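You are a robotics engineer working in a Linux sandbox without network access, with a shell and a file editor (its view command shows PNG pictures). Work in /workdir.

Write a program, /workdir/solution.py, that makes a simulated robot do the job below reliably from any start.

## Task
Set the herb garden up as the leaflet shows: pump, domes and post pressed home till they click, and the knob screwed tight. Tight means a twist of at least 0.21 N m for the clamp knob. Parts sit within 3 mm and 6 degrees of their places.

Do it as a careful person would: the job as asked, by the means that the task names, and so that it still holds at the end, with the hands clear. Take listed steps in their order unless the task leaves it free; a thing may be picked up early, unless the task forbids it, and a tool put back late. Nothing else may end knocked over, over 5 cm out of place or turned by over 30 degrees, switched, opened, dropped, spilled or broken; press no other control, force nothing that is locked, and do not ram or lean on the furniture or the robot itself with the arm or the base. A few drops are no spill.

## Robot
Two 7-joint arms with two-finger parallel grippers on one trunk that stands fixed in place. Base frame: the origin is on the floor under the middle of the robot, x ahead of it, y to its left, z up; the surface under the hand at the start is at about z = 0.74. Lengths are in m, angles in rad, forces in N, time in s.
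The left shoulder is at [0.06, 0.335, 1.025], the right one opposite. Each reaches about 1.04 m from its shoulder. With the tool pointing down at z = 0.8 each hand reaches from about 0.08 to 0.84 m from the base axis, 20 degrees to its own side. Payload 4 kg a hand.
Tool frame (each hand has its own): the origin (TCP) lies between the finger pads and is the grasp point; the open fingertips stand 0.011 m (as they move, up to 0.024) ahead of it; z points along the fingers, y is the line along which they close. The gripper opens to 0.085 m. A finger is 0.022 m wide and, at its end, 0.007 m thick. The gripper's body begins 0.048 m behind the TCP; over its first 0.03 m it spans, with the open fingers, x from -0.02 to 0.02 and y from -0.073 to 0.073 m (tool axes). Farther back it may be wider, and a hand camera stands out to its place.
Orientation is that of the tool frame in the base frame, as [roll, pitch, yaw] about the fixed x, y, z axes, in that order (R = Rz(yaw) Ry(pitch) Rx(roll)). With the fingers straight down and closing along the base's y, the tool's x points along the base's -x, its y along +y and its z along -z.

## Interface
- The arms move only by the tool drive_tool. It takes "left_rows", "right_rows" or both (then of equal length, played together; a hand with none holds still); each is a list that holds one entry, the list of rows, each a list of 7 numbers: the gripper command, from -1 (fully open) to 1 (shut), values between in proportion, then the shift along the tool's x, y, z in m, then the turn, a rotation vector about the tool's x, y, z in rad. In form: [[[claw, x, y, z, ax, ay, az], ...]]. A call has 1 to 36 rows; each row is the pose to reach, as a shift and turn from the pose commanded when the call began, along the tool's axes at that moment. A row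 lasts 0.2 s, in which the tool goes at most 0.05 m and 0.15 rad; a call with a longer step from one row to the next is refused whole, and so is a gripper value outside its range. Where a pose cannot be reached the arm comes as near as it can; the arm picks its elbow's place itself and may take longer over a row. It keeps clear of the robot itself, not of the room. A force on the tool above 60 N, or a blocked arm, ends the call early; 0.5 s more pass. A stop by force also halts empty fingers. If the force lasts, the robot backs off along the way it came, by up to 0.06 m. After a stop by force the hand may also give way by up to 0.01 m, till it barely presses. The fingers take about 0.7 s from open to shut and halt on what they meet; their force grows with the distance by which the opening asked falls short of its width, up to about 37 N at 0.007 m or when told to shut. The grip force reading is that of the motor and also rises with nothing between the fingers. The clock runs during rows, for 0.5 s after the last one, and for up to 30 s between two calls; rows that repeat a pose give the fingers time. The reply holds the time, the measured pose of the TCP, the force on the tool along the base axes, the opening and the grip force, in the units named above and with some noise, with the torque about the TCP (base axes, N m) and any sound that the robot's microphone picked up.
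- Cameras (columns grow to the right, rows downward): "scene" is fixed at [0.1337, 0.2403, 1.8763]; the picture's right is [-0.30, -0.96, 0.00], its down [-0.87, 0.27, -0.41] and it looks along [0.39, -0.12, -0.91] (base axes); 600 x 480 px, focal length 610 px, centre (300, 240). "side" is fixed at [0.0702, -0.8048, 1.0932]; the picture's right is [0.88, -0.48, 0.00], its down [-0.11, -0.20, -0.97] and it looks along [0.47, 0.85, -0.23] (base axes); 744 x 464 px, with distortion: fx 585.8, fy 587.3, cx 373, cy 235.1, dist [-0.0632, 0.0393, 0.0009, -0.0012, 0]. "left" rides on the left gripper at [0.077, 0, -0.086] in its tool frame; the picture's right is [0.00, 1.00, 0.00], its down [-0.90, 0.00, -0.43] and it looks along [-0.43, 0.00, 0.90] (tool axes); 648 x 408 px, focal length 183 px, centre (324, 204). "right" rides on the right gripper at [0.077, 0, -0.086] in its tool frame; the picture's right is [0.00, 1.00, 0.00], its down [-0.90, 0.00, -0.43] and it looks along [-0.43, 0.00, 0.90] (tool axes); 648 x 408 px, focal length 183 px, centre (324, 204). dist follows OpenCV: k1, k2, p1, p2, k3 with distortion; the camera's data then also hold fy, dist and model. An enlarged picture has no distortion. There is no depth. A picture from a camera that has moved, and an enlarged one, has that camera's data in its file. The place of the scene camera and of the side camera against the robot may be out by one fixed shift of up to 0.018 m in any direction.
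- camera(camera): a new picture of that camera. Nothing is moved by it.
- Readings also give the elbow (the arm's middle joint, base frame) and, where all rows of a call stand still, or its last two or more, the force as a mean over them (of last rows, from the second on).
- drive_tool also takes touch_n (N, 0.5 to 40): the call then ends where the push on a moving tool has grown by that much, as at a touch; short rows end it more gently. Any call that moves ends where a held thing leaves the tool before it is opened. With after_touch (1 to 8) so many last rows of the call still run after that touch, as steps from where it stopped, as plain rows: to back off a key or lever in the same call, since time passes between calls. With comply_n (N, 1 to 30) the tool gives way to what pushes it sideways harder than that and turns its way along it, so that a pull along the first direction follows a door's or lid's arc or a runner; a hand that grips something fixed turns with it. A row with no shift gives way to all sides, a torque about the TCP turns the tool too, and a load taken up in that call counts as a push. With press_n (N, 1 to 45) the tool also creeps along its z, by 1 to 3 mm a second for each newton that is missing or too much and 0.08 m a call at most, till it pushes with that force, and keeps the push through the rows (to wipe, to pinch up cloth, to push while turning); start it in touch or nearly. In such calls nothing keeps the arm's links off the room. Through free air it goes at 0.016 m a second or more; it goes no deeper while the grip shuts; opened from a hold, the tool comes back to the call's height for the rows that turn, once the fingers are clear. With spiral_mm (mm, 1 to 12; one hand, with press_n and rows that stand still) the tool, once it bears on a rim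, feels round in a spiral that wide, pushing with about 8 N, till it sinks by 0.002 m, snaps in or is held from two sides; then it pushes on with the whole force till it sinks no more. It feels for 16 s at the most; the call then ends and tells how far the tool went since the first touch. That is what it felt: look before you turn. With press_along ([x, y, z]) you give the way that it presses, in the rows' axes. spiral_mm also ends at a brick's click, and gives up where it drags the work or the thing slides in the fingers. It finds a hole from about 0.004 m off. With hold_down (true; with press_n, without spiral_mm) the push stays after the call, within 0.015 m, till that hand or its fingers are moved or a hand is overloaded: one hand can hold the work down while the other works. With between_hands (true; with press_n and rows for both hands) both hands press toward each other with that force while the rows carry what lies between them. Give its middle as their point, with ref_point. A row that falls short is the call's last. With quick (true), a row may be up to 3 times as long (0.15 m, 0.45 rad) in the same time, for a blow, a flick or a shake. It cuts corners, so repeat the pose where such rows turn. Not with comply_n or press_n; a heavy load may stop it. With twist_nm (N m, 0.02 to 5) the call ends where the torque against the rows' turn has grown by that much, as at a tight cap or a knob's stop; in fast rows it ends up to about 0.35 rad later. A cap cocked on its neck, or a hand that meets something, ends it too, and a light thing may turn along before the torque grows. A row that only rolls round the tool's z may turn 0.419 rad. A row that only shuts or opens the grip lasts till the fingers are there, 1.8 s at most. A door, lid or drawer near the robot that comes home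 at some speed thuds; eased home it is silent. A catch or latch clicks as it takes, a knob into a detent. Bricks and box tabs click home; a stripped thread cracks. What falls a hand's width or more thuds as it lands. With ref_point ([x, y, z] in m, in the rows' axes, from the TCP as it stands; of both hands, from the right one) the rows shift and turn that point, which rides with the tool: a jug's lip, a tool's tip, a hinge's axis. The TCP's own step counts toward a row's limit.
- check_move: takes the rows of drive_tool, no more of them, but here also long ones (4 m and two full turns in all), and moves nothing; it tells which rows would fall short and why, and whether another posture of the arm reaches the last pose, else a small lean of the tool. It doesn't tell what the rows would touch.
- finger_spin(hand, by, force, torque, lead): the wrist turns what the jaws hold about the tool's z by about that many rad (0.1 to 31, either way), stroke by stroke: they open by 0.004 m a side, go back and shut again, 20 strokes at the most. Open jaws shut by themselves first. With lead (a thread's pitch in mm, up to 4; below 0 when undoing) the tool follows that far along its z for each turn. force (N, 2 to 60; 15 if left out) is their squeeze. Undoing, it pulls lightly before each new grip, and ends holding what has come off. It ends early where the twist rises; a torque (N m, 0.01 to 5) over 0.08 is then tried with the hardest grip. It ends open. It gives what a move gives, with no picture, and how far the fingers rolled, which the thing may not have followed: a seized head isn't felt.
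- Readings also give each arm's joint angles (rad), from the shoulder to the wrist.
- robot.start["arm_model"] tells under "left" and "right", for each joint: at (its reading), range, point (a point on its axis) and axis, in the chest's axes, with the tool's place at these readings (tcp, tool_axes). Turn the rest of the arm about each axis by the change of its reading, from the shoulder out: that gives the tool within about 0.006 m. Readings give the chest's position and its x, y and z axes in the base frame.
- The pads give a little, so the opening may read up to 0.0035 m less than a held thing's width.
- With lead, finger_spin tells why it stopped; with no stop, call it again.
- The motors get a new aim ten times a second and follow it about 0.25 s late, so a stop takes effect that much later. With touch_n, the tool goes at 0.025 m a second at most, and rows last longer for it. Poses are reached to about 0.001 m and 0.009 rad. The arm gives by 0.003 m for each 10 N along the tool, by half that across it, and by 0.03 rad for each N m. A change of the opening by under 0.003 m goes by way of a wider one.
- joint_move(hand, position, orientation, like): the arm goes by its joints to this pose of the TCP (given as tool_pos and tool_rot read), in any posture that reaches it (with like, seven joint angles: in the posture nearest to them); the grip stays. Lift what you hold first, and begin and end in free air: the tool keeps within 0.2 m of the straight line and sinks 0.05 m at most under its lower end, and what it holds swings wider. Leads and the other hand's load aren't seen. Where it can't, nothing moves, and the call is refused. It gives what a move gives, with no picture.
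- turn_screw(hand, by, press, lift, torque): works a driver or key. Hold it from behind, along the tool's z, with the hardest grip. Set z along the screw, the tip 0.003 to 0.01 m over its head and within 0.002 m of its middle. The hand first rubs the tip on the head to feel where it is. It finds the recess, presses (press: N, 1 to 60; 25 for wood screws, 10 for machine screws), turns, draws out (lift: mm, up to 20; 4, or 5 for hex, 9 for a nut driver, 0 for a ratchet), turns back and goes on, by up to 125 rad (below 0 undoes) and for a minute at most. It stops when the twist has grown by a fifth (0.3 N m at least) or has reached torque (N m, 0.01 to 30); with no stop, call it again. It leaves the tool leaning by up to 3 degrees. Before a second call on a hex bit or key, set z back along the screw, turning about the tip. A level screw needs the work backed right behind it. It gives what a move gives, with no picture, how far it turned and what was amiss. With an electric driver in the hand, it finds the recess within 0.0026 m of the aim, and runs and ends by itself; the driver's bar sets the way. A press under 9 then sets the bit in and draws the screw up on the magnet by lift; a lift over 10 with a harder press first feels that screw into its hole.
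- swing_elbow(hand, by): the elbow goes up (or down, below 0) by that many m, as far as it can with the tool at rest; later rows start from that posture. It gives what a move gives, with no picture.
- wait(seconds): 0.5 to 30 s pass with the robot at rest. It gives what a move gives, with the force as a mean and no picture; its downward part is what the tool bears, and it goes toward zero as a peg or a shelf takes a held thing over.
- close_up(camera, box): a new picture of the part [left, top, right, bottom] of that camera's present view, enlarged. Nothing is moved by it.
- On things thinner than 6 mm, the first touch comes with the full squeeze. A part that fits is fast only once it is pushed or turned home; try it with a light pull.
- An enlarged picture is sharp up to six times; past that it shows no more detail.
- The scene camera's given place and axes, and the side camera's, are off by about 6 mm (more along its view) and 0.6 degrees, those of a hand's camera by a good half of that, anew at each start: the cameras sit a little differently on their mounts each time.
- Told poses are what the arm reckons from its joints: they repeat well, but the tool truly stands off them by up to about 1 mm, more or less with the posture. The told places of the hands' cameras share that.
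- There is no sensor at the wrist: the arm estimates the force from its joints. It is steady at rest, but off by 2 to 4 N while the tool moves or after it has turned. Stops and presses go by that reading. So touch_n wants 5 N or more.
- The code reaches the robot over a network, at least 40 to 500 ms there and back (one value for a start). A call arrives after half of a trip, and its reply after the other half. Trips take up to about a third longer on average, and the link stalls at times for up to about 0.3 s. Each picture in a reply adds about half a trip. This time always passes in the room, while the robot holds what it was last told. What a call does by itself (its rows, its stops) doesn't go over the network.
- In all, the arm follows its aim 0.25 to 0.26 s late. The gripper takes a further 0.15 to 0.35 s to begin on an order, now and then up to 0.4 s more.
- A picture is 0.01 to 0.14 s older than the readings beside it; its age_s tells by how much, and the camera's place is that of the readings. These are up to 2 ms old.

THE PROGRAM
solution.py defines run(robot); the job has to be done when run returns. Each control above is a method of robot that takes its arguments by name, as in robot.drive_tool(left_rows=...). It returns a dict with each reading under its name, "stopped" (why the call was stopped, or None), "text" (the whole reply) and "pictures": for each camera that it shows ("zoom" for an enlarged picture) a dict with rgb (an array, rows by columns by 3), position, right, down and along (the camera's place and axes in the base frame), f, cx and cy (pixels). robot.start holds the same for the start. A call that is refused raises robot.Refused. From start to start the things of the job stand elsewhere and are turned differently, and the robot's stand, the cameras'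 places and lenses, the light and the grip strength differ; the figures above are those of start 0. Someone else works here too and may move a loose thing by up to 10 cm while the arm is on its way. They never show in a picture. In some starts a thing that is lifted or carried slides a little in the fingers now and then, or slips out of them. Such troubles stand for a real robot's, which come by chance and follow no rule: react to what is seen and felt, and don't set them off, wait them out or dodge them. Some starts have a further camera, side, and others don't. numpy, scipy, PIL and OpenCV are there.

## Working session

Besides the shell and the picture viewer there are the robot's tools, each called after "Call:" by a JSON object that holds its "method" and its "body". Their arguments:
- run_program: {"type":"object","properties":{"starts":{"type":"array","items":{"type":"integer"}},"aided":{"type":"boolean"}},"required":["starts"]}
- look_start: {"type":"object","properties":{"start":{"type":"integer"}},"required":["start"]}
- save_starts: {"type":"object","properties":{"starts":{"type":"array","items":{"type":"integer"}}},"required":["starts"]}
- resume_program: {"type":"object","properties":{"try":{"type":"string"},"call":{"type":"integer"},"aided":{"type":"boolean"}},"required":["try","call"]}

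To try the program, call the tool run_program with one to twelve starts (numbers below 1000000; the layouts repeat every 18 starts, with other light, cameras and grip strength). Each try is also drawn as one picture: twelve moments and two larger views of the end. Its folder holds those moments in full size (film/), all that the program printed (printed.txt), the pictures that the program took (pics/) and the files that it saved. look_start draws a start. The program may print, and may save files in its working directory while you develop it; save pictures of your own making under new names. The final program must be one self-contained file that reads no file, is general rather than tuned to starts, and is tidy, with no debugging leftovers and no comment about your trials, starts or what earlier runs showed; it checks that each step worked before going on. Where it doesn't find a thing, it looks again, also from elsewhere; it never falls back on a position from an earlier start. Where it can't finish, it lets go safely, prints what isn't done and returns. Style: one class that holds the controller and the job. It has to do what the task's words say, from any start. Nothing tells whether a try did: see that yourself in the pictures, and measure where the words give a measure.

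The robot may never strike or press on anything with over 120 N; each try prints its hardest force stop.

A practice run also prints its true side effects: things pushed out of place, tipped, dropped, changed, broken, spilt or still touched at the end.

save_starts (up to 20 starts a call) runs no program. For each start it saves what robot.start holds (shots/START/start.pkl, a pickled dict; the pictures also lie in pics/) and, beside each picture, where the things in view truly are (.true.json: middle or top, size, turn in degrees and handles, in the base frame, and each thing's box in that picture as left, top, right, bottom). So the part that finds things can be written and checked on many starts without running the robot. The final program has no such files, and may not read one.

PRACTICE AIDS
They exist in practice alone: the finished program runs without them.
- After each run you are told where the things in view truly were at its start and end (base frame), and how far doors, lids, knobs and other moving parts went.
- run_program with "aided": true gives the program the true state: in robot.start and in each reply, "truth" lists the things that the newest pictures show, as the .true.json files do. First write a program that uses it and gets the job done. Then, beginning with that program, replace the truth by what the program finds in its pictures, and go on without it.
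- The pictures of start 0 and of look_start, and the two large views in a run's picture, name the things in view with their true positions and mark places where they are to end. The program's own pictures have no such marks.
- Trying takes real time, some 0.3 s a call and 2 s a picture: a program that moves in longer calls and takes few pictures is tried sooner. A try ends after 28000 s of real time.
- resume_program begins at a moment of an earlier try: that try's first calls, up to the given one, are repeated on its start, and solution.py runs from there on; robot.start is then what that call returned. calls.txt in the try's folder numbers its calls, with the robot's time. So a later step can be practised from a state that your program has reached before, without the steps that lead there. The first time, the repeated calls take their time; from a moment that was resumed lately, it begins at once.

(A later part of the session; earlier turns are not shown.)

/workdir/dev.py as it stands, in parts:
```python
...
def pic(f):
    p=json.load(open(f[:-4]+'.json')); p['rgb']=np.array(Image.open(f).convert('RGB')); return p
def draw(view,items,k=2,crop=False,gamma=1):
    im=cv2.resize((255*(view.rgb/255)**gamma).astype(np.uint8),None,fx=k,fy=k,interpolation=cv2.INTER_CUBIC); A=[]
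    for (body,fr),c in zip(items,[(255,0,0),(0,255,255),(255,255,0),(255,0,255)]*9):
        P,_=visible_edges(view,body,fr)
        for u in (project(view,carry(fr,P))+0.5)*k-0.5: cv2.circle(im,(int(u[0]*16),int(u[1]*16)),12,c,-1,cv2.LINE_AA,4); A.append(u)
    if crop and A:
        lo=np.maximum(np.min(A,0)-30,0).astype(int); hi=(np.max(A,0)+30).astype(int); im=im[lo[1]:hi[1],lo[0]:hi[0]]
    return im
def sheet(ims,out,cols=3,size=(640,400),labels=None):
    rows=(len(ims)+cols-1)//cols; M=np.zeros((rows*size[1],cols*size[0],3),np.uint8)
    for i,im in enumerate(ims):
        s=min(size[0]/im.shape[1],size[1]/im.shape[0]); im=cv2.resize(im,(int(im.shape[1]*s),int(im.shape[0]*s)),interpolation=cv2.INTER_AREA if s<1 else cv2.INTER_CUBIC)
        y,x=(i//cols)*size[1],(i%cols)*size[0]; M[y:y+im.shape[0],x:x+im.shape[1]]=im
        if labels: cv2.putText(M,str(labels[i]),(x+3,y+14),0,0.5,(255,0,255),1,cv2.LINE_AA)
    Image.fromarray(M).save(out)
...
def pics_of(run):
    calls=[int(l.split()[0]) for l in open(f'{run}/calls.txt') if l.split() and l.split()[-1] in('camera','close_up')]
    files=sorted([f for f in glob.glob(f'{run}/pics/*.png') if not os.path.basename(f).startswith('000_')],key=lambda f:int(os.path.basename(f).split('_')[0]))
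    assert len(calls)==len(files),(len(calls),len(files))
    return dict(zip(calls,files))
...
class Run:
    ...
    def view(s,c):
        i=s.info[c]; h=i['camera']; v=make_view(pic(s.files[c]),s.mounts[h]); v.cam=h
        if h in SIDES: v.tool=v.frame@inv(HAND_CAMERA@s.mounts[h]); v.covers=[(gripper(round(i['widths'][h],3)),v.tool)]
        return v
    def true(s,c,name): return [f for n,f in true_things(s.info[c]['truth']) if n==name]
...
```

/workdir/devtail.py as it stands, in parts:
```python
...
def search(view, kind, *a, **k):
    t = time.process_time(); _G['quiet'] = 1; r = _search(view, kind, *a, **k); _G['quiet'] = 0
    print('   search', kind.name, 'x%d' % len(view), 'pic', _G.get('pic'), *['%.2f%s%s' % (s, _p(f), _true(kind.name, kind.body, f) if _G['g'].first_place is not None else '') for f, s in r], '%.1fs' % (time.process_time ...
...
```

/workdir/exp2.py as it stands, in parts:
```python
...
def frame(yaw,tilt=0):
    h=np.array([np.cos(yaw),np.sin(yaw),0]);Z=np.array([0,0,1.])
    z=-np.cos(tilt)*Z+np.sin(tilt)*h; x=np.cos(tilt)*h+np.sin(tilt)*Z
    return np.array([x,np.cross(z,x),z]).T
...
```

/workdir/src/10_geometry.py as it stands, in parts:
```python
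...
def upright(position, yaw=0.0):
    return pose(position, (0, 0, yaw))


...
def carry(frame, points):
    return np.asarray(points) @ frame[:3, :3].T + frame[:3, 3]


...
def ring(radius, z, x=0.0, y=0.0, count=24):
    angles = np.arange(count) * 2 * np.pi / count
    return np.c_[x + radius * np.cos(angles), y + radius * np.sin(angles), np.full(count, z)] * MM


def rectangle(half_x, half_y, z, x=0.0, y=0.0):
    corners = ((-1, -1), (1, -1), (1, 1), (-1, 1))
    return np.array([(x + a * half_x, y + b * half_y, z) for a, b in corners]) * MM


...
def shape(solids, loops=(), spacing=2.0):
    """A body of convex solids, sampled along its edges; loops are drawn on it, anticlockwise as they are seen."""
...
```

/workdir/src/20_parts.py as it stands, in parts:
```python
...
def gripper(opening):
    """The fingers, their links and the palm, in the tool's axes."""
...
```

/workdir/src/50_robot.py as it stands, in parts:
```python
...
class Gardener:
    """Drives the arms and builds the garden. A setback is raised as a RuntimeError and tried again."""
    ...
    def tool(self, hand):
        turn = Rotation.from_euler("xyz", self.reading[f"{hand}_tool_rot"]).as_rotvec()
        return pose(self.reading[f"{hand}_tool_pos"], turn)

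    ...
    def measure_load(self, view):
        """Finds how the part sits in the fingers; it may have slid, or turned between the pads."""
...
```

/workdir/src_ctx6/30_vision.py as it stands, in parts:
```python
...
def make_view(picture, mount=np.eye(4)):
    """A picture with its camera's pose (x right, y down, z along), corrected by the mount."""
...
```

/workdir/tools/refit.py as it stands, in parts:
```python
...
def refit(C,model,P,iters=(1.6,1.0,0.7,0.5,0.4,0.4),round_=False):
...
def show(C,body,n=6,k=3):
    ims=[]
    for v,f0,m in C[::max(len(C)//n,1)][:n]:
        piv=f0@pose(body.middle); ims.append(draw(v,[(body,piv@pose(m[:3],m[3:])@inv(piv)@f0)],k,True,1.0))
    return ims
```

```bash
cd /workdir && sed -n 60,100p dev.py; cat > /tmp/h.py <<'E'
import sys; sys.path.insert(0,'/workdir')
from dev import *
import pickle
run='runs/029_start51'; P=pics_of(run); D=pickle.load(open(run+'/dev.pkl','rb'))
ims=[]
for c in (348,499):
    d=D[c]; v=make_view(pic(P[c]),d['mounts']['left']); v.tool=v.frame@inv(HAND_CAMERA@d['mounts']['left']); v.covers=[(gripper(0.032),v.tool)]
    ims.append(draw(v,[(HOOD,v.tool@d['hold']),(HOOD,v.tool@D[c+1]['hold'])],k=3)[250:1000])
Image.fromarray(np.vstack(ims)).save('v/s.png')
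E
python /tmp/h.py
```

```text
    p['rgb']=im; return p, json.load(open(f'runs/011_start{s}/truth.json'))
def pics_of(run):
    calls=[int(l.split()[0]) for l in open(f'{run}/calls.txt') if l.split() and l.split()[-1] in('camera','close_up')]
    files=sorted([f for f in glob.glob(f'{run}/pics/*.png') if not os.path.basename(f).startswith('000_')],key=lambda f:int(os.path.basename(f).split('_')[0]))
    assert len(calls)==len(files),(len(calls),len(files))
    return dict(zip(calls,files))
import pickle
class Run:
    def __init__(s,name): s.d='runs/'+name; s.files=pics_of(s.d); s.info=pickle.load(open(s.d+'/dev.pkl','rb')); s.mounts=s.info[max(s.info)]['mounts']
    def view(s,c):
        i=s.info[c]; h=i['camera']; v=make_view(pic(s.files[c]),s.mounts[h]); v.cam=h
        if h in SIDES: v.tool=v.frame@inv(HAND_CAMERA@s.mounts[h]); v.covers=[(gripper(round(i['widths'][h],3)),v.tool)]
        return v
    def true(s,c,name): return [f for n,f in true_things(s.info[c]['truth']) if n==name]
def _bodies(R,c,skip=()):
    I=R.info[c]; B={**{k:K.body for k,K in KINDS.items()},'block':BLOCK,'leaflet':LEAFLET}; B['tank']=joined([(B[n],s) for n,s in I['built']])
    return [(B[n],f) for n,f in I['things'] if n not in skip]
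def _scene(R,c):
    P=[pic(R.files[c+k]) for k in range(5)]; p={**P[0],'rgb':np.vstack([np.hstack([P[1]['rgb'],P[3]['rgb']]),np.hstack([P[2]['rgb'],P[4]['rgb']])]),**{k:2*P[0][k] for k in('f','cx','cy')}}
    return make_view(p,R.mounts['scene'])
Run.bodies=_bodies; Run.scene=_scene; Run.scenes=lambda R:[c for c in sorted(R.info) if R.info[c]['camera']=='scene'][::5]
```

View /workdir/v/s.png

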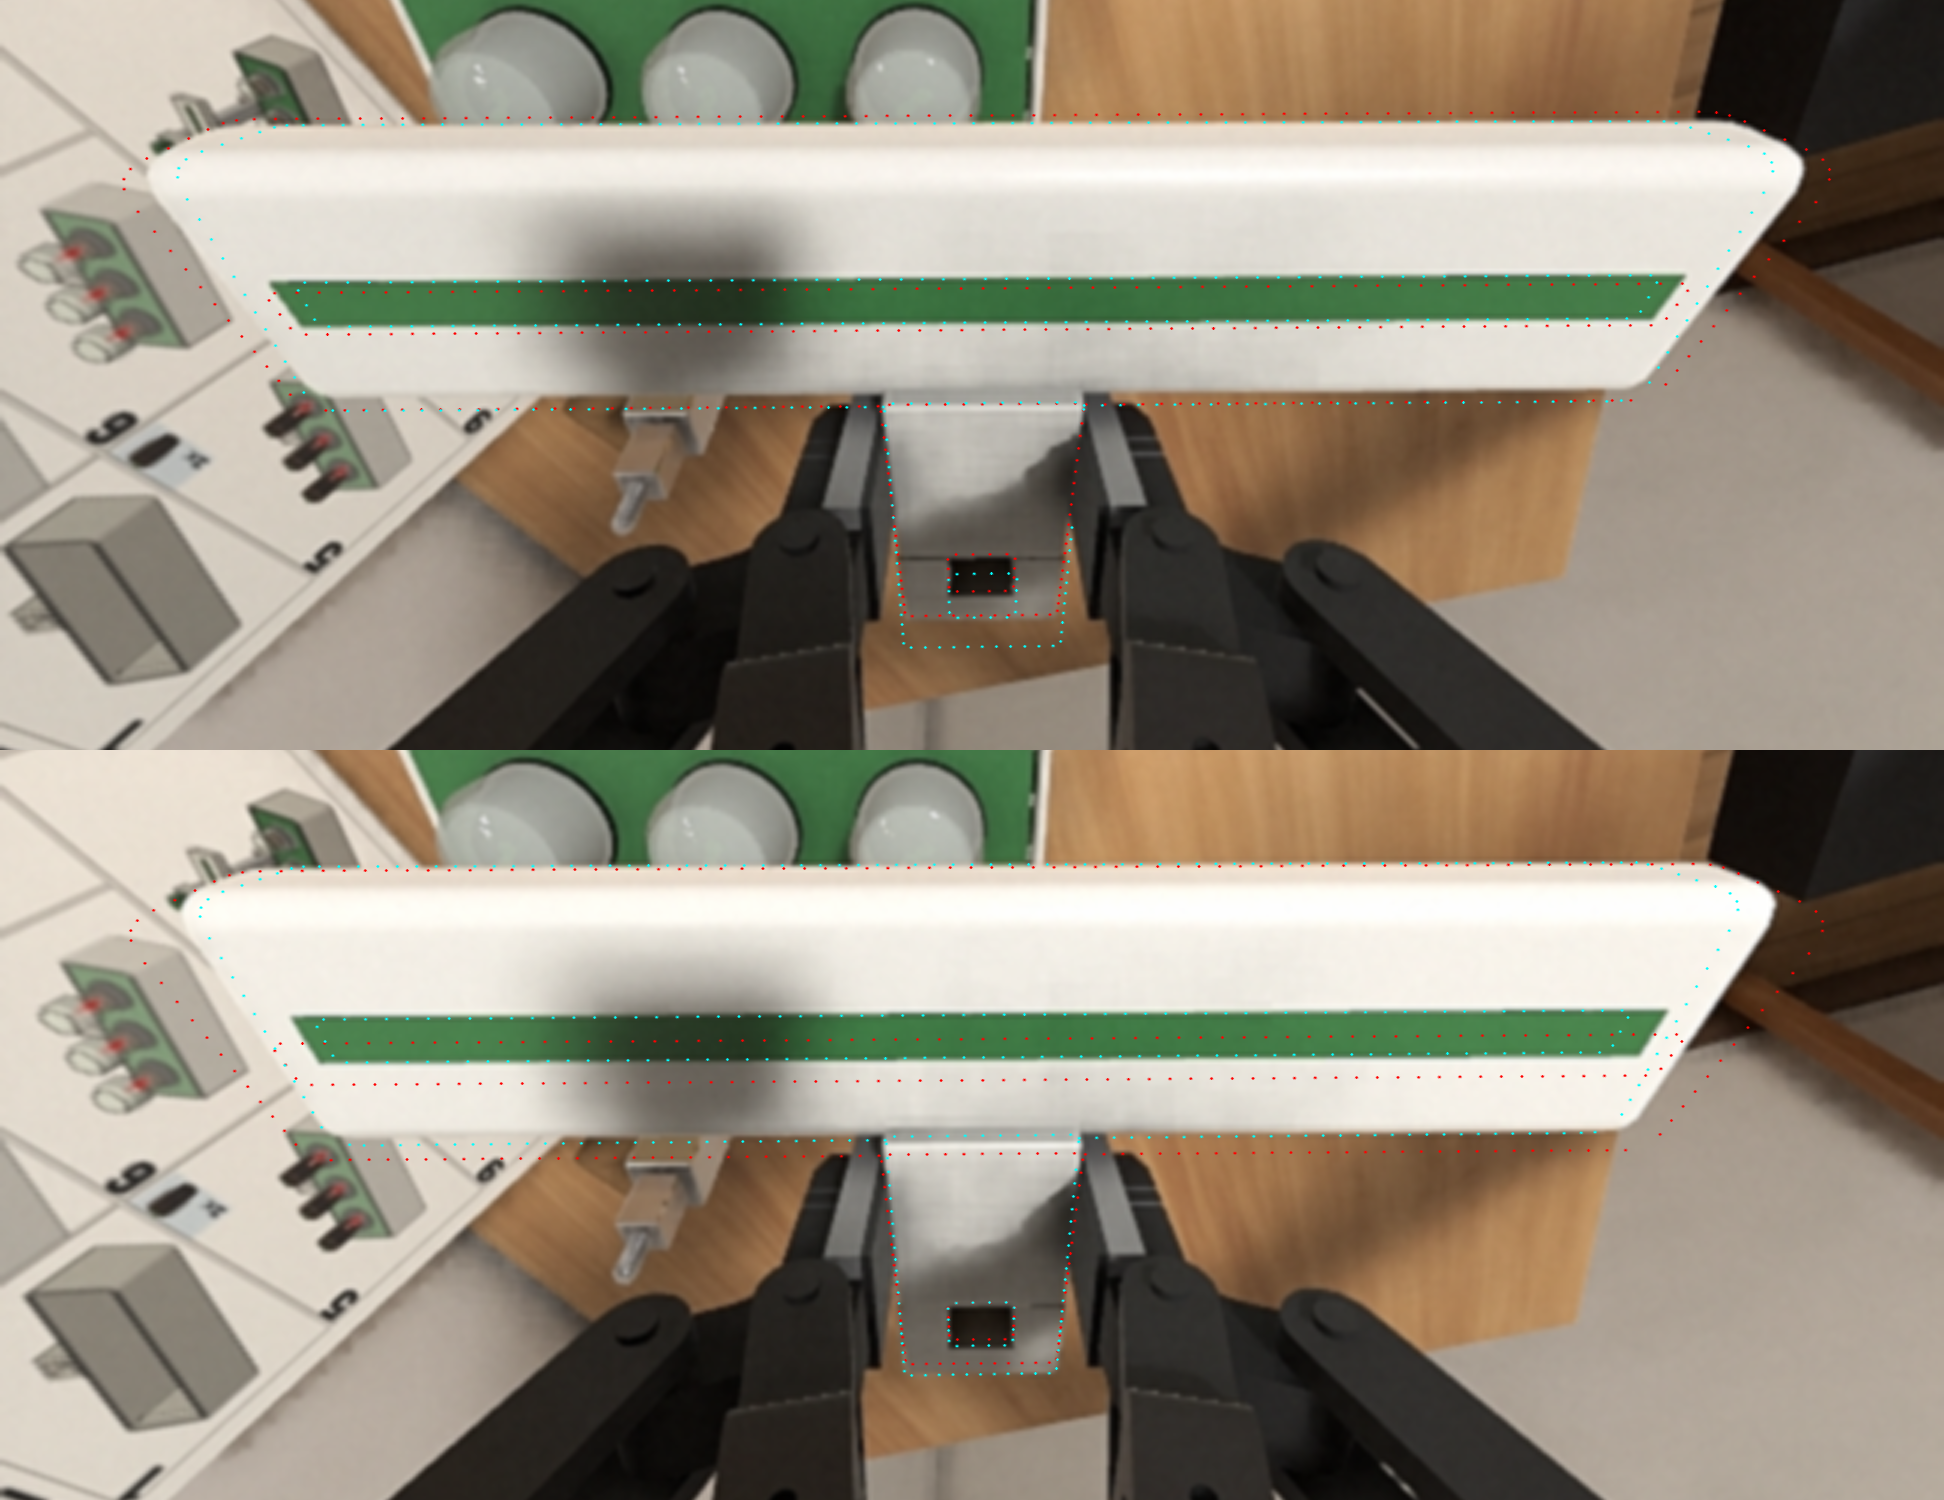

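```bash
cd /workdir && cat > tools/hoodload.py <<'E'
import sys,re; sys.path.insert(0,'/workdir')
from dev import *
def hood(w,fil=4,hx=108.5,hy=21.6,top=20):
    return shape([box(hx, hy, 0, top, fillet=fil), box(16, 31.6, 0, 20, y=50.4)],
             [rectangle(98, 3.7, top), *w*[rectangle(6.5, 6.5, 20, y=SOCKET)], rectangle(6.5, 6.5, 0, y=SOCKET)[::-1]]
             + [ring(3.1, 0, x, y, count=6)[::-1] for x, y in product(range(-90, 91, 20), (-9, 9))], spacing=3)
V=eval(sys.argv[1]); E=[]
for r in sorted(glob.glob('runs/02[5-9]*')):
    if not os.path.exists(r+'/log.txt') or not os.path.exists(r+'/dev.pkl'): continue
    R=Run(r[5:]); new=False
    for l in open(r+'/log.txt'):
        m=re.search(r'PLAN hood .* grip \[(.*?)\] head (\S+)',l)
        if m: pt=np.array(m[1].split(),float); new=True; hd=m[2]
        m=re.search(r'load hood pic (\d+)',l)
        if m and new:
            new=False; c=int(m[1]); v=R.view(c); t=[t for t in R.info[c]['truth'] if t['name'].endswith('hood')][0]
            out=[];e=[]
            for body in V:
                g=Gardener.__new__(Gardener); g.load=Record(hold=R.info[c]['hold'],grip=Record(point=pt*MM),part=Record(kind=Record(body=body)))
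                g.measure_load(v); f=v.tool@g.load.hold
                tf=upright(t['centre'],np.radians(t['yaw'])); hole=carry(tf,np.array([0,SOCKET-30,0])*MM)
                d=(carry(f,np.array([0,SOCKET,10])*MM)-hole)@tf[:3,:3]/MM; tl=np.degrees(np.arccos(f[2,2]))
                out.append('%5.1f %5.1f %5.1f l%4.1f'%(*d,tl)); e.append([*d,tl-t['tilt']])
            E.append(e); print(r[5:].ljust(12),c,str(pt[:2]).ljust(12),hd.ljust(8),'t%d |'%t['tilt'],' | '.join(out))
E=np.array(E); print('rms',np.sqrt((E**2).mean(0)).round(2)); print('mean',E.mean(0).round(2))
E
python tools/hoodload.py "[hood(1),hood(3),hood(6)]"
```

```text
025_start14  282 [-32.   0.]  -73>-1   t0 |   0.6  -0.3  -0.0 l 0.5 |   0.6  -0.3   0.1 l 0.4 |   0.6  -0.3   0.1 l 0.4
025_start18  303 [-32.   0.]  11>-110  t4 |  -0.7   0.9   0.8 l 4.1 |  -0.8   0.9   0.8 l 4.1 |  -0.8   0.9   0.8 l 4.0
025_start19  298 [-60.   0.]  -79>76   t2 |   0.4   0.3   0.4 l 2.2 |   0.4   0.2   0.4 l 2.1 |   0.4   0.2   0.4 l 2.0
025_start20  372 [ 0. 37.]    6>-3     t0 |   0.7  -0.3   0.8 l 1.3 |   0.7   0.1   2.5 l 0.6 |   0.7   0.2   2.5 l 0.5
025_start21  283 [ 0. 37.]    5>-9     t1 |   0.3  -0.5   0.3 l 0.4 |   0.4  -0.5   0.4 l 0.4 |   0.4  -0.5   0.5 l 0.6
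025_start22  265 [ 0. 37.]    -19>6    t0 |   0.2  -0.1   0.5 l 0.5 |   0.1  -0.0   0.7 l 0.5 |   0.1  -0.0   0.6 l 0.4
025_start5   291 [ 0. 37.]    -23>1    t7 |  -0.6   0.6   4.6 l 6.4 |  -0.7   0.7   4.8 l 6.3 |  -0.6   0.7   4.6 l 6.2
026_start19  316 [-60.   0.]  -83>75   t0 |   0.0   0.2   0.2 l 0.2 |   0.0   0.2   0.2 l 0.2 |  -0.1   0.4   0.2 l 0.3
026_start24  297 [ 0. 37.]    39>3     t0 |  -1.2   1.3  -0.0 l 2.3 |  -1.3   0.7   0.4 l 1.0 |  -1.2   0.7   0.2 l 2.7
026_start25  266 [ 0. 37.]    6>-0     t0 |   0.9   0.7  -0.5 l 0.8 |   0.9   0.7  -0.6 l 0.9 |   0.9   0.7  -0.6 l 1.0
026_start26  305 [ 0. 37.]    2>1      t0 |   0.2  -0.5  -0.4 l 0.6 |   0.2  -0.5  -0.5 l 0.8 |   0.1  -0.5  -0.6 l 0.9
026_start27  311 [32.  0.]    93>-79   t0 |  -0.6   0.1  -0.4 l 1.5 |  -0.6   0.1  -0.3 l 1.5 |  -0.5   0.1  -0.2 l 1.5
026_start28  325 [ 0. 37.]    1>2      t0 |  -0.4  -0.1  -0.2 l 0.5 |  -0.4  -0.2  -0.1 l 0.5 |  -0.4  -0.1  -0.3 l 0.8
026_start29  298 [ 0. 37.]    2>15     t0 |   0.1   2.7  -0.1 l 1.0 |   0.2   2.8   0.3 l 0.6 |   0.2   2.8   0.5 l 0.6
026_start30  321 [32.  0.]    84>-83   t0 |  -0.1  -0.3   0.8 l 1.2 |  -0.1  -0.3   0.9 l 1.2 |  -0.1  -0.3   1.0 l 1.3
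027_start23  296 [ 0. 37.]    -22>2    t0 |   0.1  -0.0   1.1 l 1.3 |  -0.2  -0.0   1.1 l 0.7 |  -0.2   0.0   1.1 l 0.7
027_start27  289 [32.  0.]    93>-80   t0 |  -0.2   0.1  -0.7 l 1.0 |  -0.1   0.1  -0.7 l 0.9 |  -0.0   0.1  -0.6 l 0.9
027_start28  269 [ 0. 37.]    0>1      t0 |   0.3   0.2  -0.6 l 0.3 |   0.4   0.5  -0.3 l 0.6 |   0.3   0.4  -0.5 l 0.7
027_start31  276 [ 0. 37.]    85>0     t0 |   0.3   0.1  -0.2 l 0.8 |   0.2  -0.1  -0.6 l 1.1 |   0.2  -0.1  -0.5 l 1.1
027_start32  301 [-32.   0.]  -73>-1   t2 |  -0.6  -0.1  -0.4 l 2.6 |  -0.6  -0.1  -0.3 l 2.6 |  -0.5  -0.1  -0.2 l 2.6
027_start33  428 [ 0. 37.]    2>68     t0 |   0.1  -0.4  -0.4 l 0.4 |   0.0  -0.4  -0.3 l 0.3 |   0.0  -0.4  -0.3 l 0.3
027_start34  255 [-32.   0.]  6>-6     t0 |   1.3  -0.4  -0.8 l 1.1 |   1.3  -0.4  -0.7 l 1.1 |   1.0  -0.4  -0.6 l 1.1
027_start35  258 [ 0. 37.]    -7>-0    t0 |  -0.9   0.5   0.9 l 0.9 |  -0.9   0.5   0.5 l 1.0 |  -1.0   0.6   0.3 l 1.1
028_start36  261 [-32.   0.]  11>-111  t0 |   0.6   0.5   0.7 l 1.2 |   0.6   0.5   0.7 l 1.2 |   0.6   0.5   0.8 l 1.3
028_start37  406 [32.  0.]    -79>84   t3 |   1.0  -0.3  -1.9 l 3.2 |   1.0  -0.3  -1.9 l 3.2 |   1.0  -0.3  -1.9 l 3.2
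028_start38  318 [ 0. 37.]    5>-2     t5 |   0.4   0.1   2.9 l 4.1 |   0.4   0.1   2.9 l 4.0 |   0.5   0.2   3.1 l 4.0
028_start39  311 [ 0. 37.]    5>-9     t0 |   0.1  -0.5   0.4 l 0.8 |   0.0  -0.5   0.4 l 0.5 |   0.1  -0.6   0.3 l 0.9
028_start40  268 [ 0. 37.]    -19>7    t0 |   0.2  -0.4   0.3 l 0.8 |   0.2  -0.4   0.3 l 0.9 |   0.2  -0.4   0.3 l 0.9
028_start41  272 [ 0. 37.]    -23>1    t0 |   0.8   0.2  -0.1 l 1.1 |   0.8   0.2  -0.0 l 1.1 |   0.8   0.3   0.1 l 1.1
028_start42  265 [ 0. 37.]    40>3     t0 |   0.3  -0.5  -0.8 l 0.4 |   0.2  -0.4  -0.7 l 0.6 |   0.2  -0.5  -0.8 l 0.5
028_start43  336 [ 0. 37.]    7>-0     t0 |   0.6  -0.1   0.1 l 0.5 |   0.6  -0.1  -0.0 l 0.7 |   0.6  -0.1  -0.2 l 0.8
028_start44  289 [ 0. 37.]    2>2      t0 |  -0.3  -0.5   0.5 l 0.4 |  -0.3  -0.6   0.3 l 0.9 |  -0.3  -0.5   0.2 l 0.9
028_start45  273 [32.  0.]    93>-80   t0 |  -0.5   0.0   0.5 l 1.8 |  -0.5   0.1   0.6 l 1.7 |  -0.5   0.1   0.7 l 1.8
028_start46  310 [ 0. 37.]    1>2      t0 |   1.0  -1.0  -0.5 l 0.6 |   1.0  -1.0  -0.7 l 0.6 |   1.0  -1.1  -0.8 l 0.7
028_start47  296 [ 0. 37.]    1>15     t1 |  -0.4  -0.3   0.0 l 0.2 |  -0.4  -0.3   0.1 l 0.3 |  -0.4  -0.3  -0.2 l 0.5
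029_start48  315 [32.  0.]    84>-83   t0 |   0.2   0.4  -0.1 l 1.7 |   0.3   0.4   0.0 l 1.7 |   0.3   0.5   0.1 l 1.7
029_start49  378 [ 0. 37.]    102>0    t2 |   0.4  -0.4  -1.9 l 0.5 |   0.4  -0.4  -1.8 l 0.6 |   0.4  -0.4  -0.7 l 1.6
029_start50  324 [-32.   0.]  -72>-0   t0 |  -0.4  -0.4  -0.0 l 1.2 |  -0.5  -0.4   0.1 l 1.2 |  -0.5  -0.4   0.1 l 1.2
029_start51  333 [ 0. 37.]    134>-90  t1 |  -0.6  -0.9  -0.4 l 1.1 |  -0.6  -1.0  -0.3 l 1.1 |  -0.6  -1.0  -0.3 l 1.2
029_start51  348 [ 0. 37.]    -90>-111 t0 |  -0.0   1.1   4.3 l 7.0 |  -0.3   1.0   4.8 l 7.3 |   0.4   2.2  -0.9 l 4.1
029_start51  499 [ 0. 37.]    -0>-112  t3 |  -0.6   0.9   1.6 l 6.5 |  -0.7   0.7   2.4 l 6.8 |  -0.7   0.7   2.5 l 6.9
029_start52  341 [-32.   0.]  41>-6    t1 |   0.5   0.1  -0.8 l 0.5 |   0.5   0.1  -0.7 l 0.5 |   0.5   0.1  -0.5 l 0.5
029_start53  346 [ 0. 37.]    -60>0    t1 |  -0.8   0.5  -0.9 l 1.3 |  -0.9   0.5  -0.7 l 1.2 |  -0.9   0.6  -0.7 l 1.1
rms [[0.57 0.65 1.27 1.5 ]
 [0.59 0.64 1.38 1.51]
 [0.57 0.72 1.16 1.27]]
mean [[0.05 0.07 0.22 0.79]
 [0.04 0.07 0.33 0.75]
 [0.05 0.11 0.22 0.78]]
```

```bash
cd /workdir && sed -n '/^def rectangle/,/^def joined/p' src/10_geometry.py; cat tools/refit.py | head -70
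```

```text
def rectangle(half_x, half_y, z, x=0.0, y=0.0):
    corners = ((-1, -1), (1, -1), (1, 1), (-1, 1))
    return np.array([(x + a * half_x, y + b * half_y, z) for a, b in corners]) * MM


def lathe(*profile):
    return np.vstack([ring(radius, z) for radius, z in profile])


def box(half_x, half_y, low, high, x=0.0, y=0.0, fillet=0.0):
    """The corner points of a box; a fillet rounds all of its edges."""
    core = np.vstack([rectangle(half_x - fillet, half_y - fillet, z, x, y)
                      for z in (low + fillet, high - fillet)])
    if not fillet:
        return core
    ball = np.vstack([ring(fillet * np.cos(a), fillet * np.sin(a), count=12)
                      for a in np.radians(np.arange(-90, 91, 30))])
    return (core[:, None] + ball).reshape(-1, 3)


def shape(solids, loops=(), spacing=2.0):
    """A body of convex solids, sampled along its edges; loops are drawn on it, anticlockwise as they are seen."""
    edges, faces = [], []
    for points in solids:
        hull = ConvexHull(points)
        faces.append(np.unique(hull.equations.round(6), axis=0))
        for i, neighbours in enumerate(hull.neighbors):
            for k, j in enumerate(neighbours):
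                first, second = hull.equations[i, :3], hull.equations[j, :3]
                if i < j and first @ second < 0.9999:
                    edges.append((*points[np.delete(hull.simplices[i], k)], first, second,
                                  first @ second < 0.75))
    for loop in loops:
        outward = np.cross(loop[1] - loop[0], loop[2] - loop[1])
        edges += [(a, b, outward, outward, True) for a, b in zip(loop, np.roll(loop, -1, axis=0))]
    samples = []
    for a, b, first, second, sharp in edges:
        length = norm(b - a)
        count = int(length / (spacing * MM) + 0.6)
        samples += [(*(a + (b - a) * (k + 0.5) / count), *((b - a) / length), *first, *second, sharp)
                    for k in range(count)]
    samples, corners = np.array(samples), np.vstack(solids)
    low, high = corners.min(axis=0), corners.max(axis=0)
    body = Record(solids=solids, loops=loops, faces=faces, corners=corners,
                  middle=(low + high) / 2, half=(high - low) / 2, radius=norm(high - low) / 2,
                  points=samples[:, :3], tangents=samples[:, 3:6],
                  sides=(samples[:, 6:9], samples[:, 9:12]), sharp=samples[:, 12] > 0)
    scatter = np.random.default_rng(0).uniform(low, high, (3000, 3))
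    body.inside = scatter[distance_to(body, np.eye(4), scatter) < -MM][:30]
    return body


def middle_of(thing):
    return carry(thing.frame, thing.kind.body.middle)


def lowest(body, frame):
    return carry(frame, body.corners)[:, 2].min()


def joined(members):
import sys; sys.path.insert(0,'/workdir')
from dev import *
from scipy.spatial import cKDTree
def cases(runs,name,maxd=0.42,most=40,only=None):
    out=[]
    for R in runs:
        for c,i in R.info.items():
            if i['camera']=='scene' or (only and not only(i)): continue
            T=[(n,f,t['tilt']) for (n,f),t in zip(true_things(i['truth']),i['truth'])]
            if not any(n==name for n,_,_ in T): continue
            p=json.load(open(R.files[c][:-4]+'.json'))
            for n,f,tl in T:
                d=norm(carry(f,KINDS[name].body.middle)-p['position'])
                if n==name and tl<=1 and d<maxd and d/p['f']<0.0011: out.append((d/p['f'],R,c,f,[(KINDS[m].body,g) for m,g,t in T if g is not f and m in KINDS and m!='leaflet' and norm((g-f)[:3,3])<0.3]))
    out.sort(key=lambda o:o[0]); res=[]
    for _,R,c,f,cov in out:
        v=covered(R.view(c),cov); v.c=c; v.tones=None
        if len(visible_edges(v,KINDS[name].body,f)[0])>30: res.append([v,f,np.zeros(6)])
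        if len(res)>=most: break
    return res
def refit(C,model,P,iters=(1.6,1.0,0.7,0.5,0.4,0.4),round_=False):
    names=list(P); x=np.array([P[k] for k in names],float); x0=x.copy(); sig=np.array([.8*MM,.8*MM,.5*MM,.005,.005,1e-6 if round_ else .008])
    for tol in iters:
        body=model(**dict(zip(names,x))); D=[]
        for k in range(len(x)):
            b=model(**dict(zip(names,x+0.01*np.eye(len(x))[k]))); d=(b.points[cKDTree(b.points).query(body.points)[1]]-body.points)/0.01; d[norm(d,axis=1)>5*MM]=0; D.append(d)
        D=np.array(D); tree=cKDTree(body.points); H=np.eye(len(x))*0.3; g=0.3*(x0-x); keep=[]; sc=[]
        for case in C:
            v,f0,m=case; piv=f0@pose(body.middle); f=piv@pose(m[:3],m[3:])@inv(piv)@f0
            pts,tan=visible_edges(v,body,f); reach=5*MM
            st,rates=edge_profiles(v,body,f,f@pose(body.middle),reach)
            if len(pts)<10: continue
            w=tol*MM/reach*PROFILE; off,wt=nearest_edges(st,np.zeros(len(st)),w); sc.append(wt.mean()); wt=wt*min(1,60/len(wt))
            idx=tree.query(pts)[1]; A=np.einsum('knj,nj->nk',D[:,idx],rates[:,:3])/w; B=rates*sig/w; r=off/w
            M=inv((B.T*wt)@B+np.eye(6)); BA=(B.T*wt)@A; Br=(B.T*wt)@r-m/sig
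            H+=(A.T*wt)@A-BA.T@M@BA; g+=(A.T*wt)@r-BA.T@M@Br; keep.append((case,M,BA,Br))
        dx=np.linalg.solve(H,g); x+=dx
        for case,M,BA,Br in keep: case[2]=case[2]+sig*(M@(Br-BA@dx))
    print(len(C),'views score %.3f'%np.mean(sc),' '.join('%s=%.2f(%.2f)'%(n,a,s) for n,a,s in zip(names,x,np.sqrt(np.diag(inv(H))))),'mean shift',(np.mean([c[2][:3] for c in C],0)/MM).round(2),flush=True)
    return model(**dict(zip(names,x)))
def show(C,body,n=6,k=3):
    ims=[]
    for v,f0,m in C[::max(len(C)//n,1)][:n]:
        piv=f0@pose(body.middle); ims.append(draw(v,[(body,piv@pose(m[:3],m[3:])@inv(piv)@f0)],k,True,1.0))
    return ims
```

```bash
cd /workdir && cat > tools/hoodfit.py <<'E'
import sys,re; sys.path.insert(0,'/workdir'); sys.path.insert(0,'/workdir/tools')
from refit import *
def hood(fil=4,hx=108.5,hy=21.6,top=20,low=0,sx=98,sy=3.7,ax=16,a0=18.8,a1=82,atop=20,alow=0,h=6.5,hy0=SOCKET,stop=20):
    return shape([box(hx, hy, low, top, fillet=fil), box(ax, (a1-a0)/2, alow, atop, y=(a0+a1)/2)],
             [rectangle(sx, sy, stop), rectangle(h, h, atop, y=hy0)], spacing=3)
C=[]
for r in sorted(glob.glob('runs/02[7-9]*')):
    if not os.path.exists(r+'/log.txt') or not os.path.exists(r+'/dev.pkl'): continue
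    R=Run(r[5:]); n=0
    for l in open(r+'/log.txt'):
        m=re.search(r'(load|settle) hood pic (\d+) .*tilt0',l)
        if m and R.info[int(m[2])]['camera']!='scene':
            c=int(m[2]); f=R.true(c,'hood')[0]; t=[t for t in R.info[c]['truth'] if t['name'].endswith('hood')][0]; f[2,3]=t['centre'][2]-0.01
            p=json.load(open(R.files[c][:-4]+'.json'))
            if norm(f[:3,3]-p['position'])>0.22: continue
            v=R.view(c); v.tones=None; v.c=(r,c); C+=[[v,f,np.zeros(6)] for _ in range(6 if (r[-2:],c)==('51',348) else 1)]
print(len(C), t)
import inspect
P={k:p.default for k,p in inspect.signature(hood).parameters.items()}
def model(**k): return hood(**{**k,'stop':k['top']})
del P['stop']
b=refit(C,model,P,iters=(2,1.6,1.3,1.0,0.7,0.5,0.4,0.4))
P.update(top=18.5,hx=110,hy=22); b=refit(C,model,P,iters=(1.3,1.0,0.7,0.5,0.4,0.4))
K=[c for c in C if c[0].c[1]==348 and '51' in c[0].c[0]][:1]+[c for c in C if c[0].c[1]==289 and '44' in c[0].c[0]][:1]+[c for c in C if c[0].c[1]==273 and '45' in c[0].c[0]][:1]
sheet(show(K,b,3),'v/s.png',1,(1500,520))
E
python tools/hoodfit.py
```

```text
50 {'name': 'grow light hood', 'centre': [0.519, 0.395, 0.75], 'size': [0.22, 0.104, 0.02], 'yaw': -150.0, 'tilt': 0, 'foot_top_z': [0.74, 0.76]}
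50 views score 0.793 fil=5.44(0.11) hx=110.37(0.13) hy=22.20(0.04) top=16.70(0.17) low=0.31(0.19) sx=99.98(0.13) sy=3.75(0.02) ax=16.04(0.03) a0=18.33(0.07) a1=82.03(0.10) atop=20.08(0.17) alow=0.58(0.29) h=6.43(0.04) hy0=66.08(0.09) mean shift [ 0.12 -0.03 -0.  ]
50 views score 0.793 fil=5.44(0.11) hx=110.39(0.13) hy=22.20(0.04) top=16.68(0.17) low=0.28(0.19) sx=99.99(0.13) sy=3.75(0.02) ax=16.04(0.03) a0=18.33(0.07) a1=82.04(0.10) atop=20.06(0.17) alow=0.56(0.29) h=6.43(0.04) hy0=66.08(0.09) mean shift [ 0.12 -0.04 -0.  ]
```

View /workdir/v/s.png

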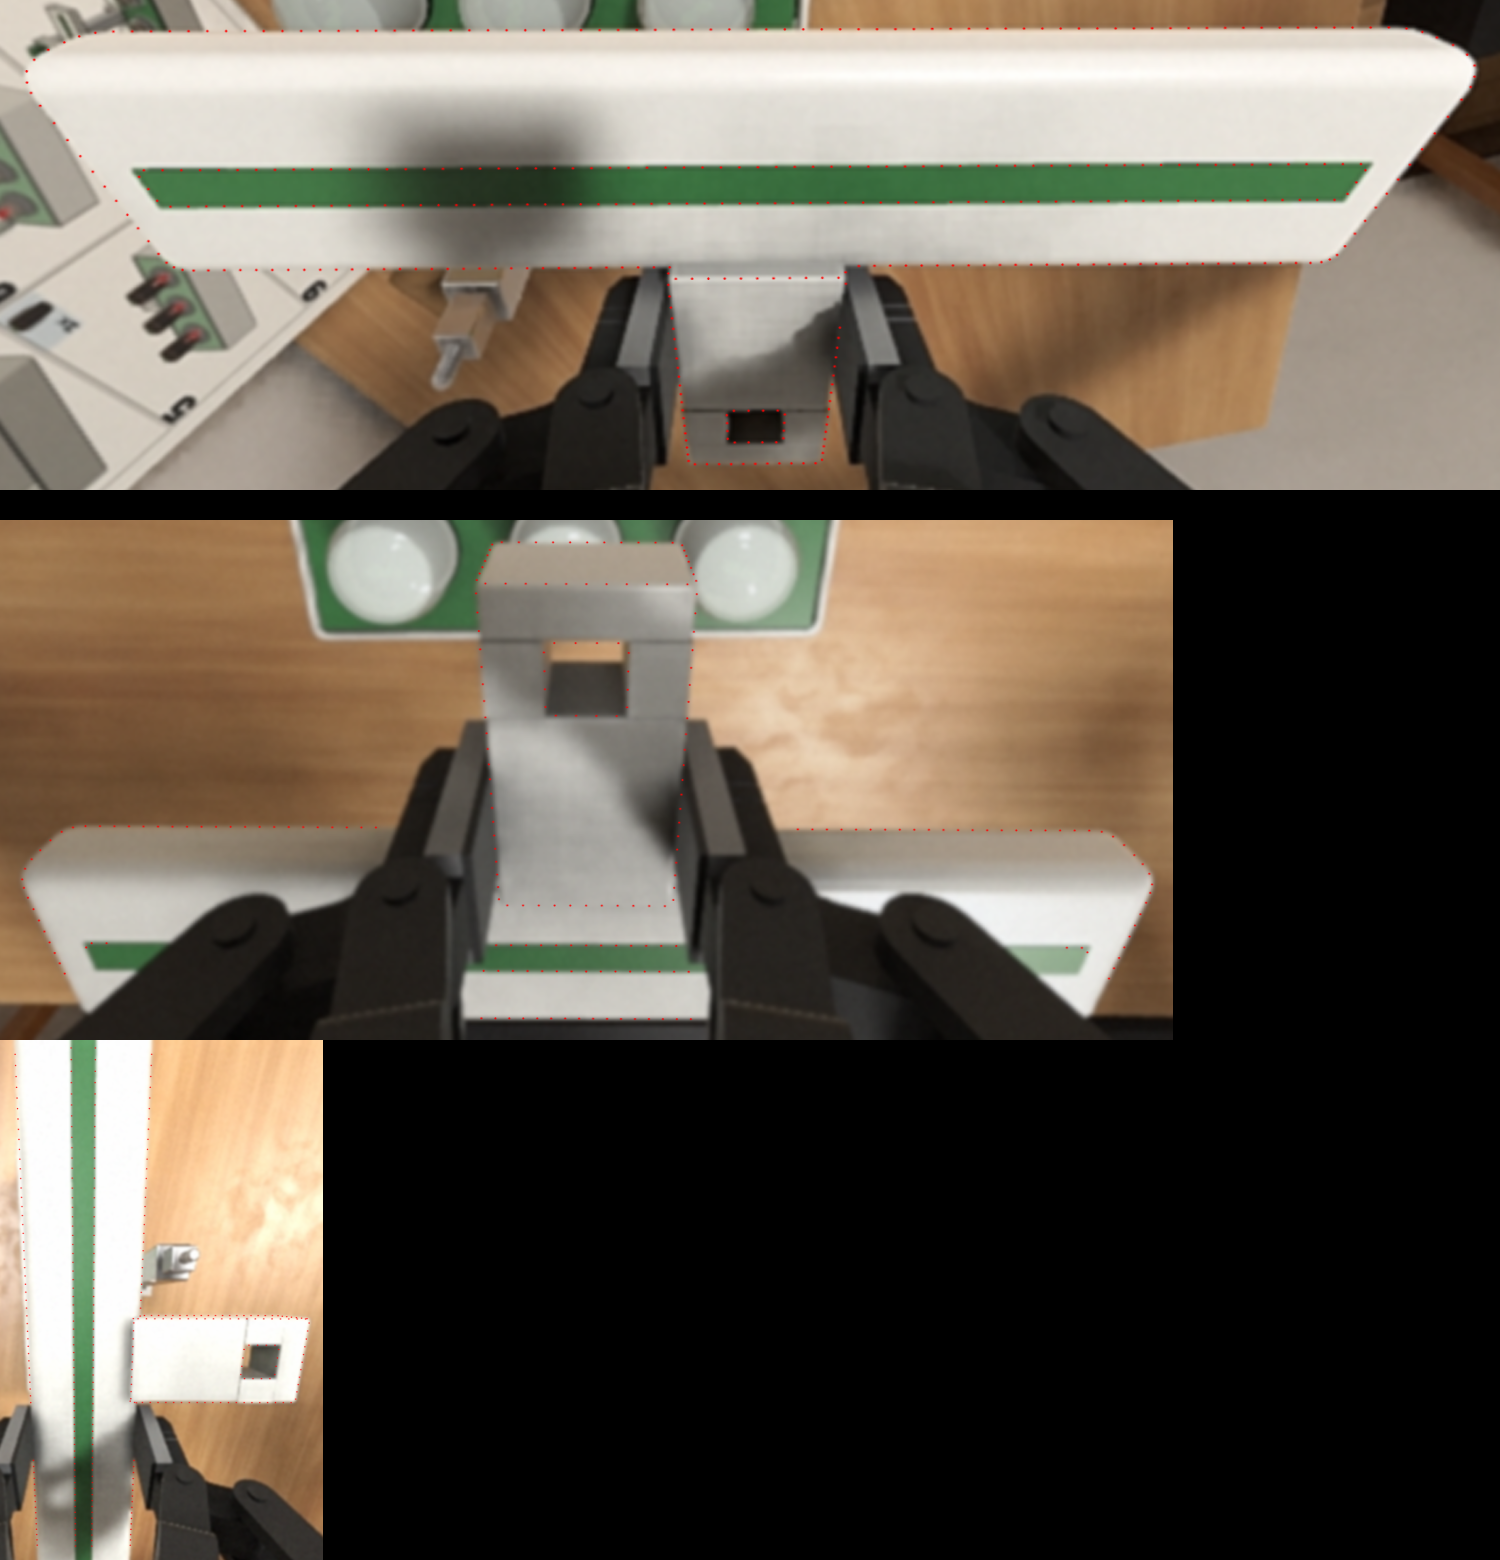

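```bash
cd /workdir && cat tools/ed.py; sed -i 's/^def hood(w,fil=4,hx=108.5,hy=21.6,top=20):/def hood(w,fil=5.3,hx=110.3,hy=22.15,top=16.6):/; s/rectangle(98, 3.7, top)/rectangle(100, 3.75, top)/; s/box(16, 31.6, 0, 20, y=50.4)/box(16, 31.9, 0, 20, y=50.1)/' tools/hoodload.py && python tools/hoodload.py "[HOOD,hood(1),hood(3)]"
```

```text
class F:
    def __init__(s,p): s.p='/workdir/'+p; s.s=open(s.p).read()
    def __enter__(s): return s
    def __exit__(s,t,*a):
        if t is None: open(s.p,'w').write(s.s)
    def rep(s,a,b):
        assert s.s.count(a)==1,(s.s.count(a),a); s.s=s.s.replace(a,b)
    def span(s,a,b,new):
        i=s.s.index(a); j=s.s.index(b,i) if b else len(s.s); s.s=s.s[:i]+new+s.s[j:]
025_start14  282 [-32.   0.]  -73>-1   t0 |   0.6  -0.3  -0.0 l 0.5 |   0.6  -0.3  -0.0 l 0.4 |   0.6  -0.3   0.0 l 0.3
025_start18  303 [-32.   0.]  11>-110  t4 |  -0.7   0.9   0.8 l 4.1 |  -0.6   0.7   1.1 l 4.0 |  -0.7   0.7   1.0 l 3.9
025_start19  298 [-60.   0.]  -79>76   t2 |   0.4   0.3   0.4 l 2.2 |   0.3   0.4   0.3 l 2.0 |   0.3   0.4   0.3 l 2.0
025_start20  372 [ 0. 37.]    6>-3     t0 |   0.7  -0.3   0.8 l 1.3 |   0.6  -0.1   1.2 l 0.9 |   0.6  -0.1   1.4 l 0.8
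025_start21  283 [ 0. 37.]    5>-9     t1 |   0.3  -0.5   0.3 l 0.4 |   0.3  -0.3   0.6 l 0.5 |   0.3  -0.3   0.6 l 0.4
025_start22  265 [ 0. 37.]    -19>6    t0 |   0.2  -0.1   0.5 l 0.5 |   0.1   0.0   0.8 l 0.1 |   0.1   0.1   0.8 l 0.1
025_start5   291 [ 0. 37.]    -23>1    t7 |  -0.6   0.6   4.6 l 6.4 |  -0.6   0.5   4.3 l 6.5 |  -0.7   0.6   4.2 l 6.4
026_start19  316 [-60.   0.]  -83>75   t0 |   0.0   0.2   0.2 l 0.2 |  -0.0   0.4   0.2 l 0.1 |  -0.0   0.4   0.2 l 0.1
026_start24  297 [ 0. 37.]    39>3     t0 |  -1.2   1.3  -0.0 l 2.3 |  -1.2   0.6   0.3 l 0.0 |  -1.2   0.7   0.3 l 0.1
026_start25  266 [ 0. 37.]    6>-0     t0 |   0.9   0.7  -0.5 l 0.8 |   0.8   0.6  -0.7 l 0.4 |   0.8   0.6  -0.8 l 0.5
026_start26  305 [ 0. 37.]    2>1      t0 |   0.2  -0.5  -0.4 l 0.6 |   0.2  -0.3  -0.1 l 0.2 |   0.1  -0.3  -0.2 l 0.3
026_start27  311 [32.  0.]    93>-79   t0 |  -0.6   0.1  -0.4 l 1.5 |  -0.7  -0.0  -0.3 l 0.5 |  -0.6  -0.0  -0.3 l 0.5
026_start28  325 [ 0. 37.]    1>2      t0 |  -0.4  -0.1  -0.2 l 0.5 |  -0.4  -0.1  -0.3 l 0.3 |  -0.4  -0.1  -0.4 l 0.4
026_start29  298 [ 0. 37.]    2>15     t0 |   0.1   2.7  -0.1 l 1.0 |   0.3   2.6  -0.8 l 1.4 |   0.3   2.7  -0.2 l 0.9
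026_start30  321 [32.  0.]    84>-83   t0 |  -0.1  -0.3   0.8 l 1.2 |  -0.2  -0.6   1.1 l 0.1 |  -0.2  -0.6   1.2 l 0.1
027_start23  296 [ 0. 37.]    -22>2    t0 |   0.1  -0.0   1.1 l 1.3 |   0.0  -0.1   0.9 l 0.3 |  -0.0  -0.0   0.9 l 0.3
027_start27  289 [32.  0.]    93>-80   t0 |  -0.2   0.1  -0.7 l 1.0 |  -0.2   0.0  -0.7 l 0.2 |  -0.1   0.0  -0.7 l 0.1
027_start28  269 [ 0. 37.]    0>1      t0 |   0.3   0.2  -0.6 l 0.3 |   0.3   0.3  -0.5 l 0.1 |   0.3   0.3  -0.5 l 0.0
027_start31  276 [ 0. 37.]    85>0     t0 |   0.3   0.1  -0.2 l 0.8 |   0.3   0.1  -0.4 l 0.3 |   0.3   0.1  -0.3 l 0.3
027_start32  301 [-32.   0.]  -73>-1   t2 |  -0.6  -0.1  -0.4 l 2.6 |  -0.4  -0.2  -0.2 l 1.7 |  -0.4  -0.2  -0.1 l 1.7
027_start33  428 [ 0. 37.]    2>68     t0 |   0.1  -0.4  -0.4 l 0.4 |   0.0  -0.2  -0.2 l 0.2 |  -0.0  -0.3  -0.2 l 0.3
027_start34  255 [-32.   0.]  6>-6     t0 |   1.3  -0.4  -0.8 l 1.1 |   1.4  -0.5  -0.6 l 0.4 |   1.3  -0.5  -0.5 l 0.4
027_start35  258 [ 0. 37.]    -7>-0    t0 |  -0.9   0.5   0.9 l 0.9 |  -0.8   0.4  -0.1 l 0.9 |  -0.8   0.5  -0.2 l 1.1
028_start36  261 [-32.   0.]  11>-111  t0 |   0.6   0.5   0.7 l 1.2 |   0.7   0.4   0.9 l 0.4 |   0.7   0.4   0.9 l 0.5
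028_start37  406 [32.  0.]    -79>84   t3 |   1.0  -0.3  -1.9 l 3.2 |   0.1  -0.3   1.2 l 3.1 |   0.1  -0.3   1.2 l 3.1
028_start38  318 [ 0. 37.]    5>-2     t5 |   0.4   0.1   2.9 l 4.1 |   0.2   0.1   2.8 l 4.2 |   0.3   0.1   2.8 l 4.1
028_start39  311 [ 0. 37.]    5>-9     t0 |   0.1  -0.5   0.4 l 0.8 |   0.0  -0.4   0.6 l 0.4 |   0.0  -0.4   0.5 l 0.4
028_start40  268 [ 0. 37.]    -19>7    t0 |   0.2  -0.4   0.3 l 0.8 |   0.2  -0.4   0.4 l 0.3 |   0.2  -0.3   0.4 l 0.4
028_start41  272 [ 0. 37.]    -23>1    t0 |   0.8   0.2  -0.1 l 1.1 |   0.7   0.2  -0.3 l 0.1 |   0.6   0.2  -0.3 l 0.0
028_start42  265 [ 0. 37.]    40>3     t0 |   0.3  -0.5  -0.8 l 0.4 |   0.3  -0.5  -0.9 l 0.1 |   0.3  -0.5  -0.9 l 0.1
028_start43  336 [ 0. 37.]    7>-0     t0 |   0.6  -0.1   0.1 l 0.5 |   0.6  -0.1  -0.0 l 0.5 |   0.6  -0.1  -0.1 l 0.6
028_start44  289 [ 0. 37.]    2>2      t0 |  -0.3  -0.5   0.5 l 0.4 |  -0.3  -0.5   0.4 l 0.6 |  -0.3  -0.5   0.3 l 0.6
028_start45  273 [32.  0.]    93>-80   t0 |  -0.5   0.0   0.5 l 1.8 |  -0.6  -0.1   0.7 l 0.8 |  -0.5  -0.1   0.7 l 0.8
028_start46  310 [ 0. 37.]    1>2      t0 |   1.0  -1.0  -0.5 l 0.6 |   1.0  -0.9  -0.4 l 0.4 |   1.0  -0.9  -0.6 l 0.4
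028_start47  296 [ 0. 37.]    1>15     t1 |  -0.4  -0.3   0.0 l 0.2 |  -0.3  -0.4  -0.3 l 0.6 |  -0.3  -0.4  -0.3 l 0.6
029_start48  315 [32.  0.]    84>-83   t0 |   0.2   0.4  -0.1 l 1.7 |   0.2   0.4   0.1 l 0.8 |   0.2   0.4   0.1 l 0.8
029_start49  378 [ 0. 37.]    102>0    t2 |   0.4  -0.4  -1.9 l 0.5 |   0.4  -0.7  -1.5 l 1.7 |   0.4  -0.7  -1.5 l 1.7
029_start50  324 [-32.   0.]  -72>-0   t0 |  -0.4  -0.4  -0.0 l 1.2 |  -0.3  -0.5   0.1 l 0.2 |  -0.4  -0.5   0.1 l 0.1
029_start51  333 [ 0. 37.]    134>-90  t1 |  -0.6  -0.9  -0.4 l 1.1 |  -0.7   0.4  -0.6 l 1.2 |  -0.7   0.4  -0.7 l 1.2
029_start51  348 [ 0. 37.]    -90>-111 t0 |  -0.0   1.1   4.3 l 7.0 |   0.1   0.0   0.1 l 0.1 |   0.1   0.0   0.2 l 0.1
029_start51  499 [ 0. 37.]    -0>-112  t3 |  -0.6   0.9   1.6 l 6.5 |  -0.9  -0.5   2.7 l 3.3 |  -0.8  -0.5   2.7 l 3.3
029_start52  341 [-32.   0.]  41>-6    t1 |   0.5   0.1  -0.8 l 0.5 |   0.6   0.1  -0.7 l 0.6 |   0.6   0.1  -0.6 l 0.6
029_start53  346 [ 0. 37.]    -60>0    t1 |  -0.8   0.5  -0.9 l 1.3 |  -0.8   0.4  -1.8 l 1.7 |  -0.8   0.4  -1.5 l 1.4
rms [[0.57 0.65 1.27 1.5 ]
 [0.55 0.56 1.11 0.47]
 [0.55 0.56 1.09 0.45]]
mean [[0.05 0.07 0.22 0.79]
 [0.03 0.02 0.22 0.23]
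 [0.03 0.03 0.23 0.2 ]]
```

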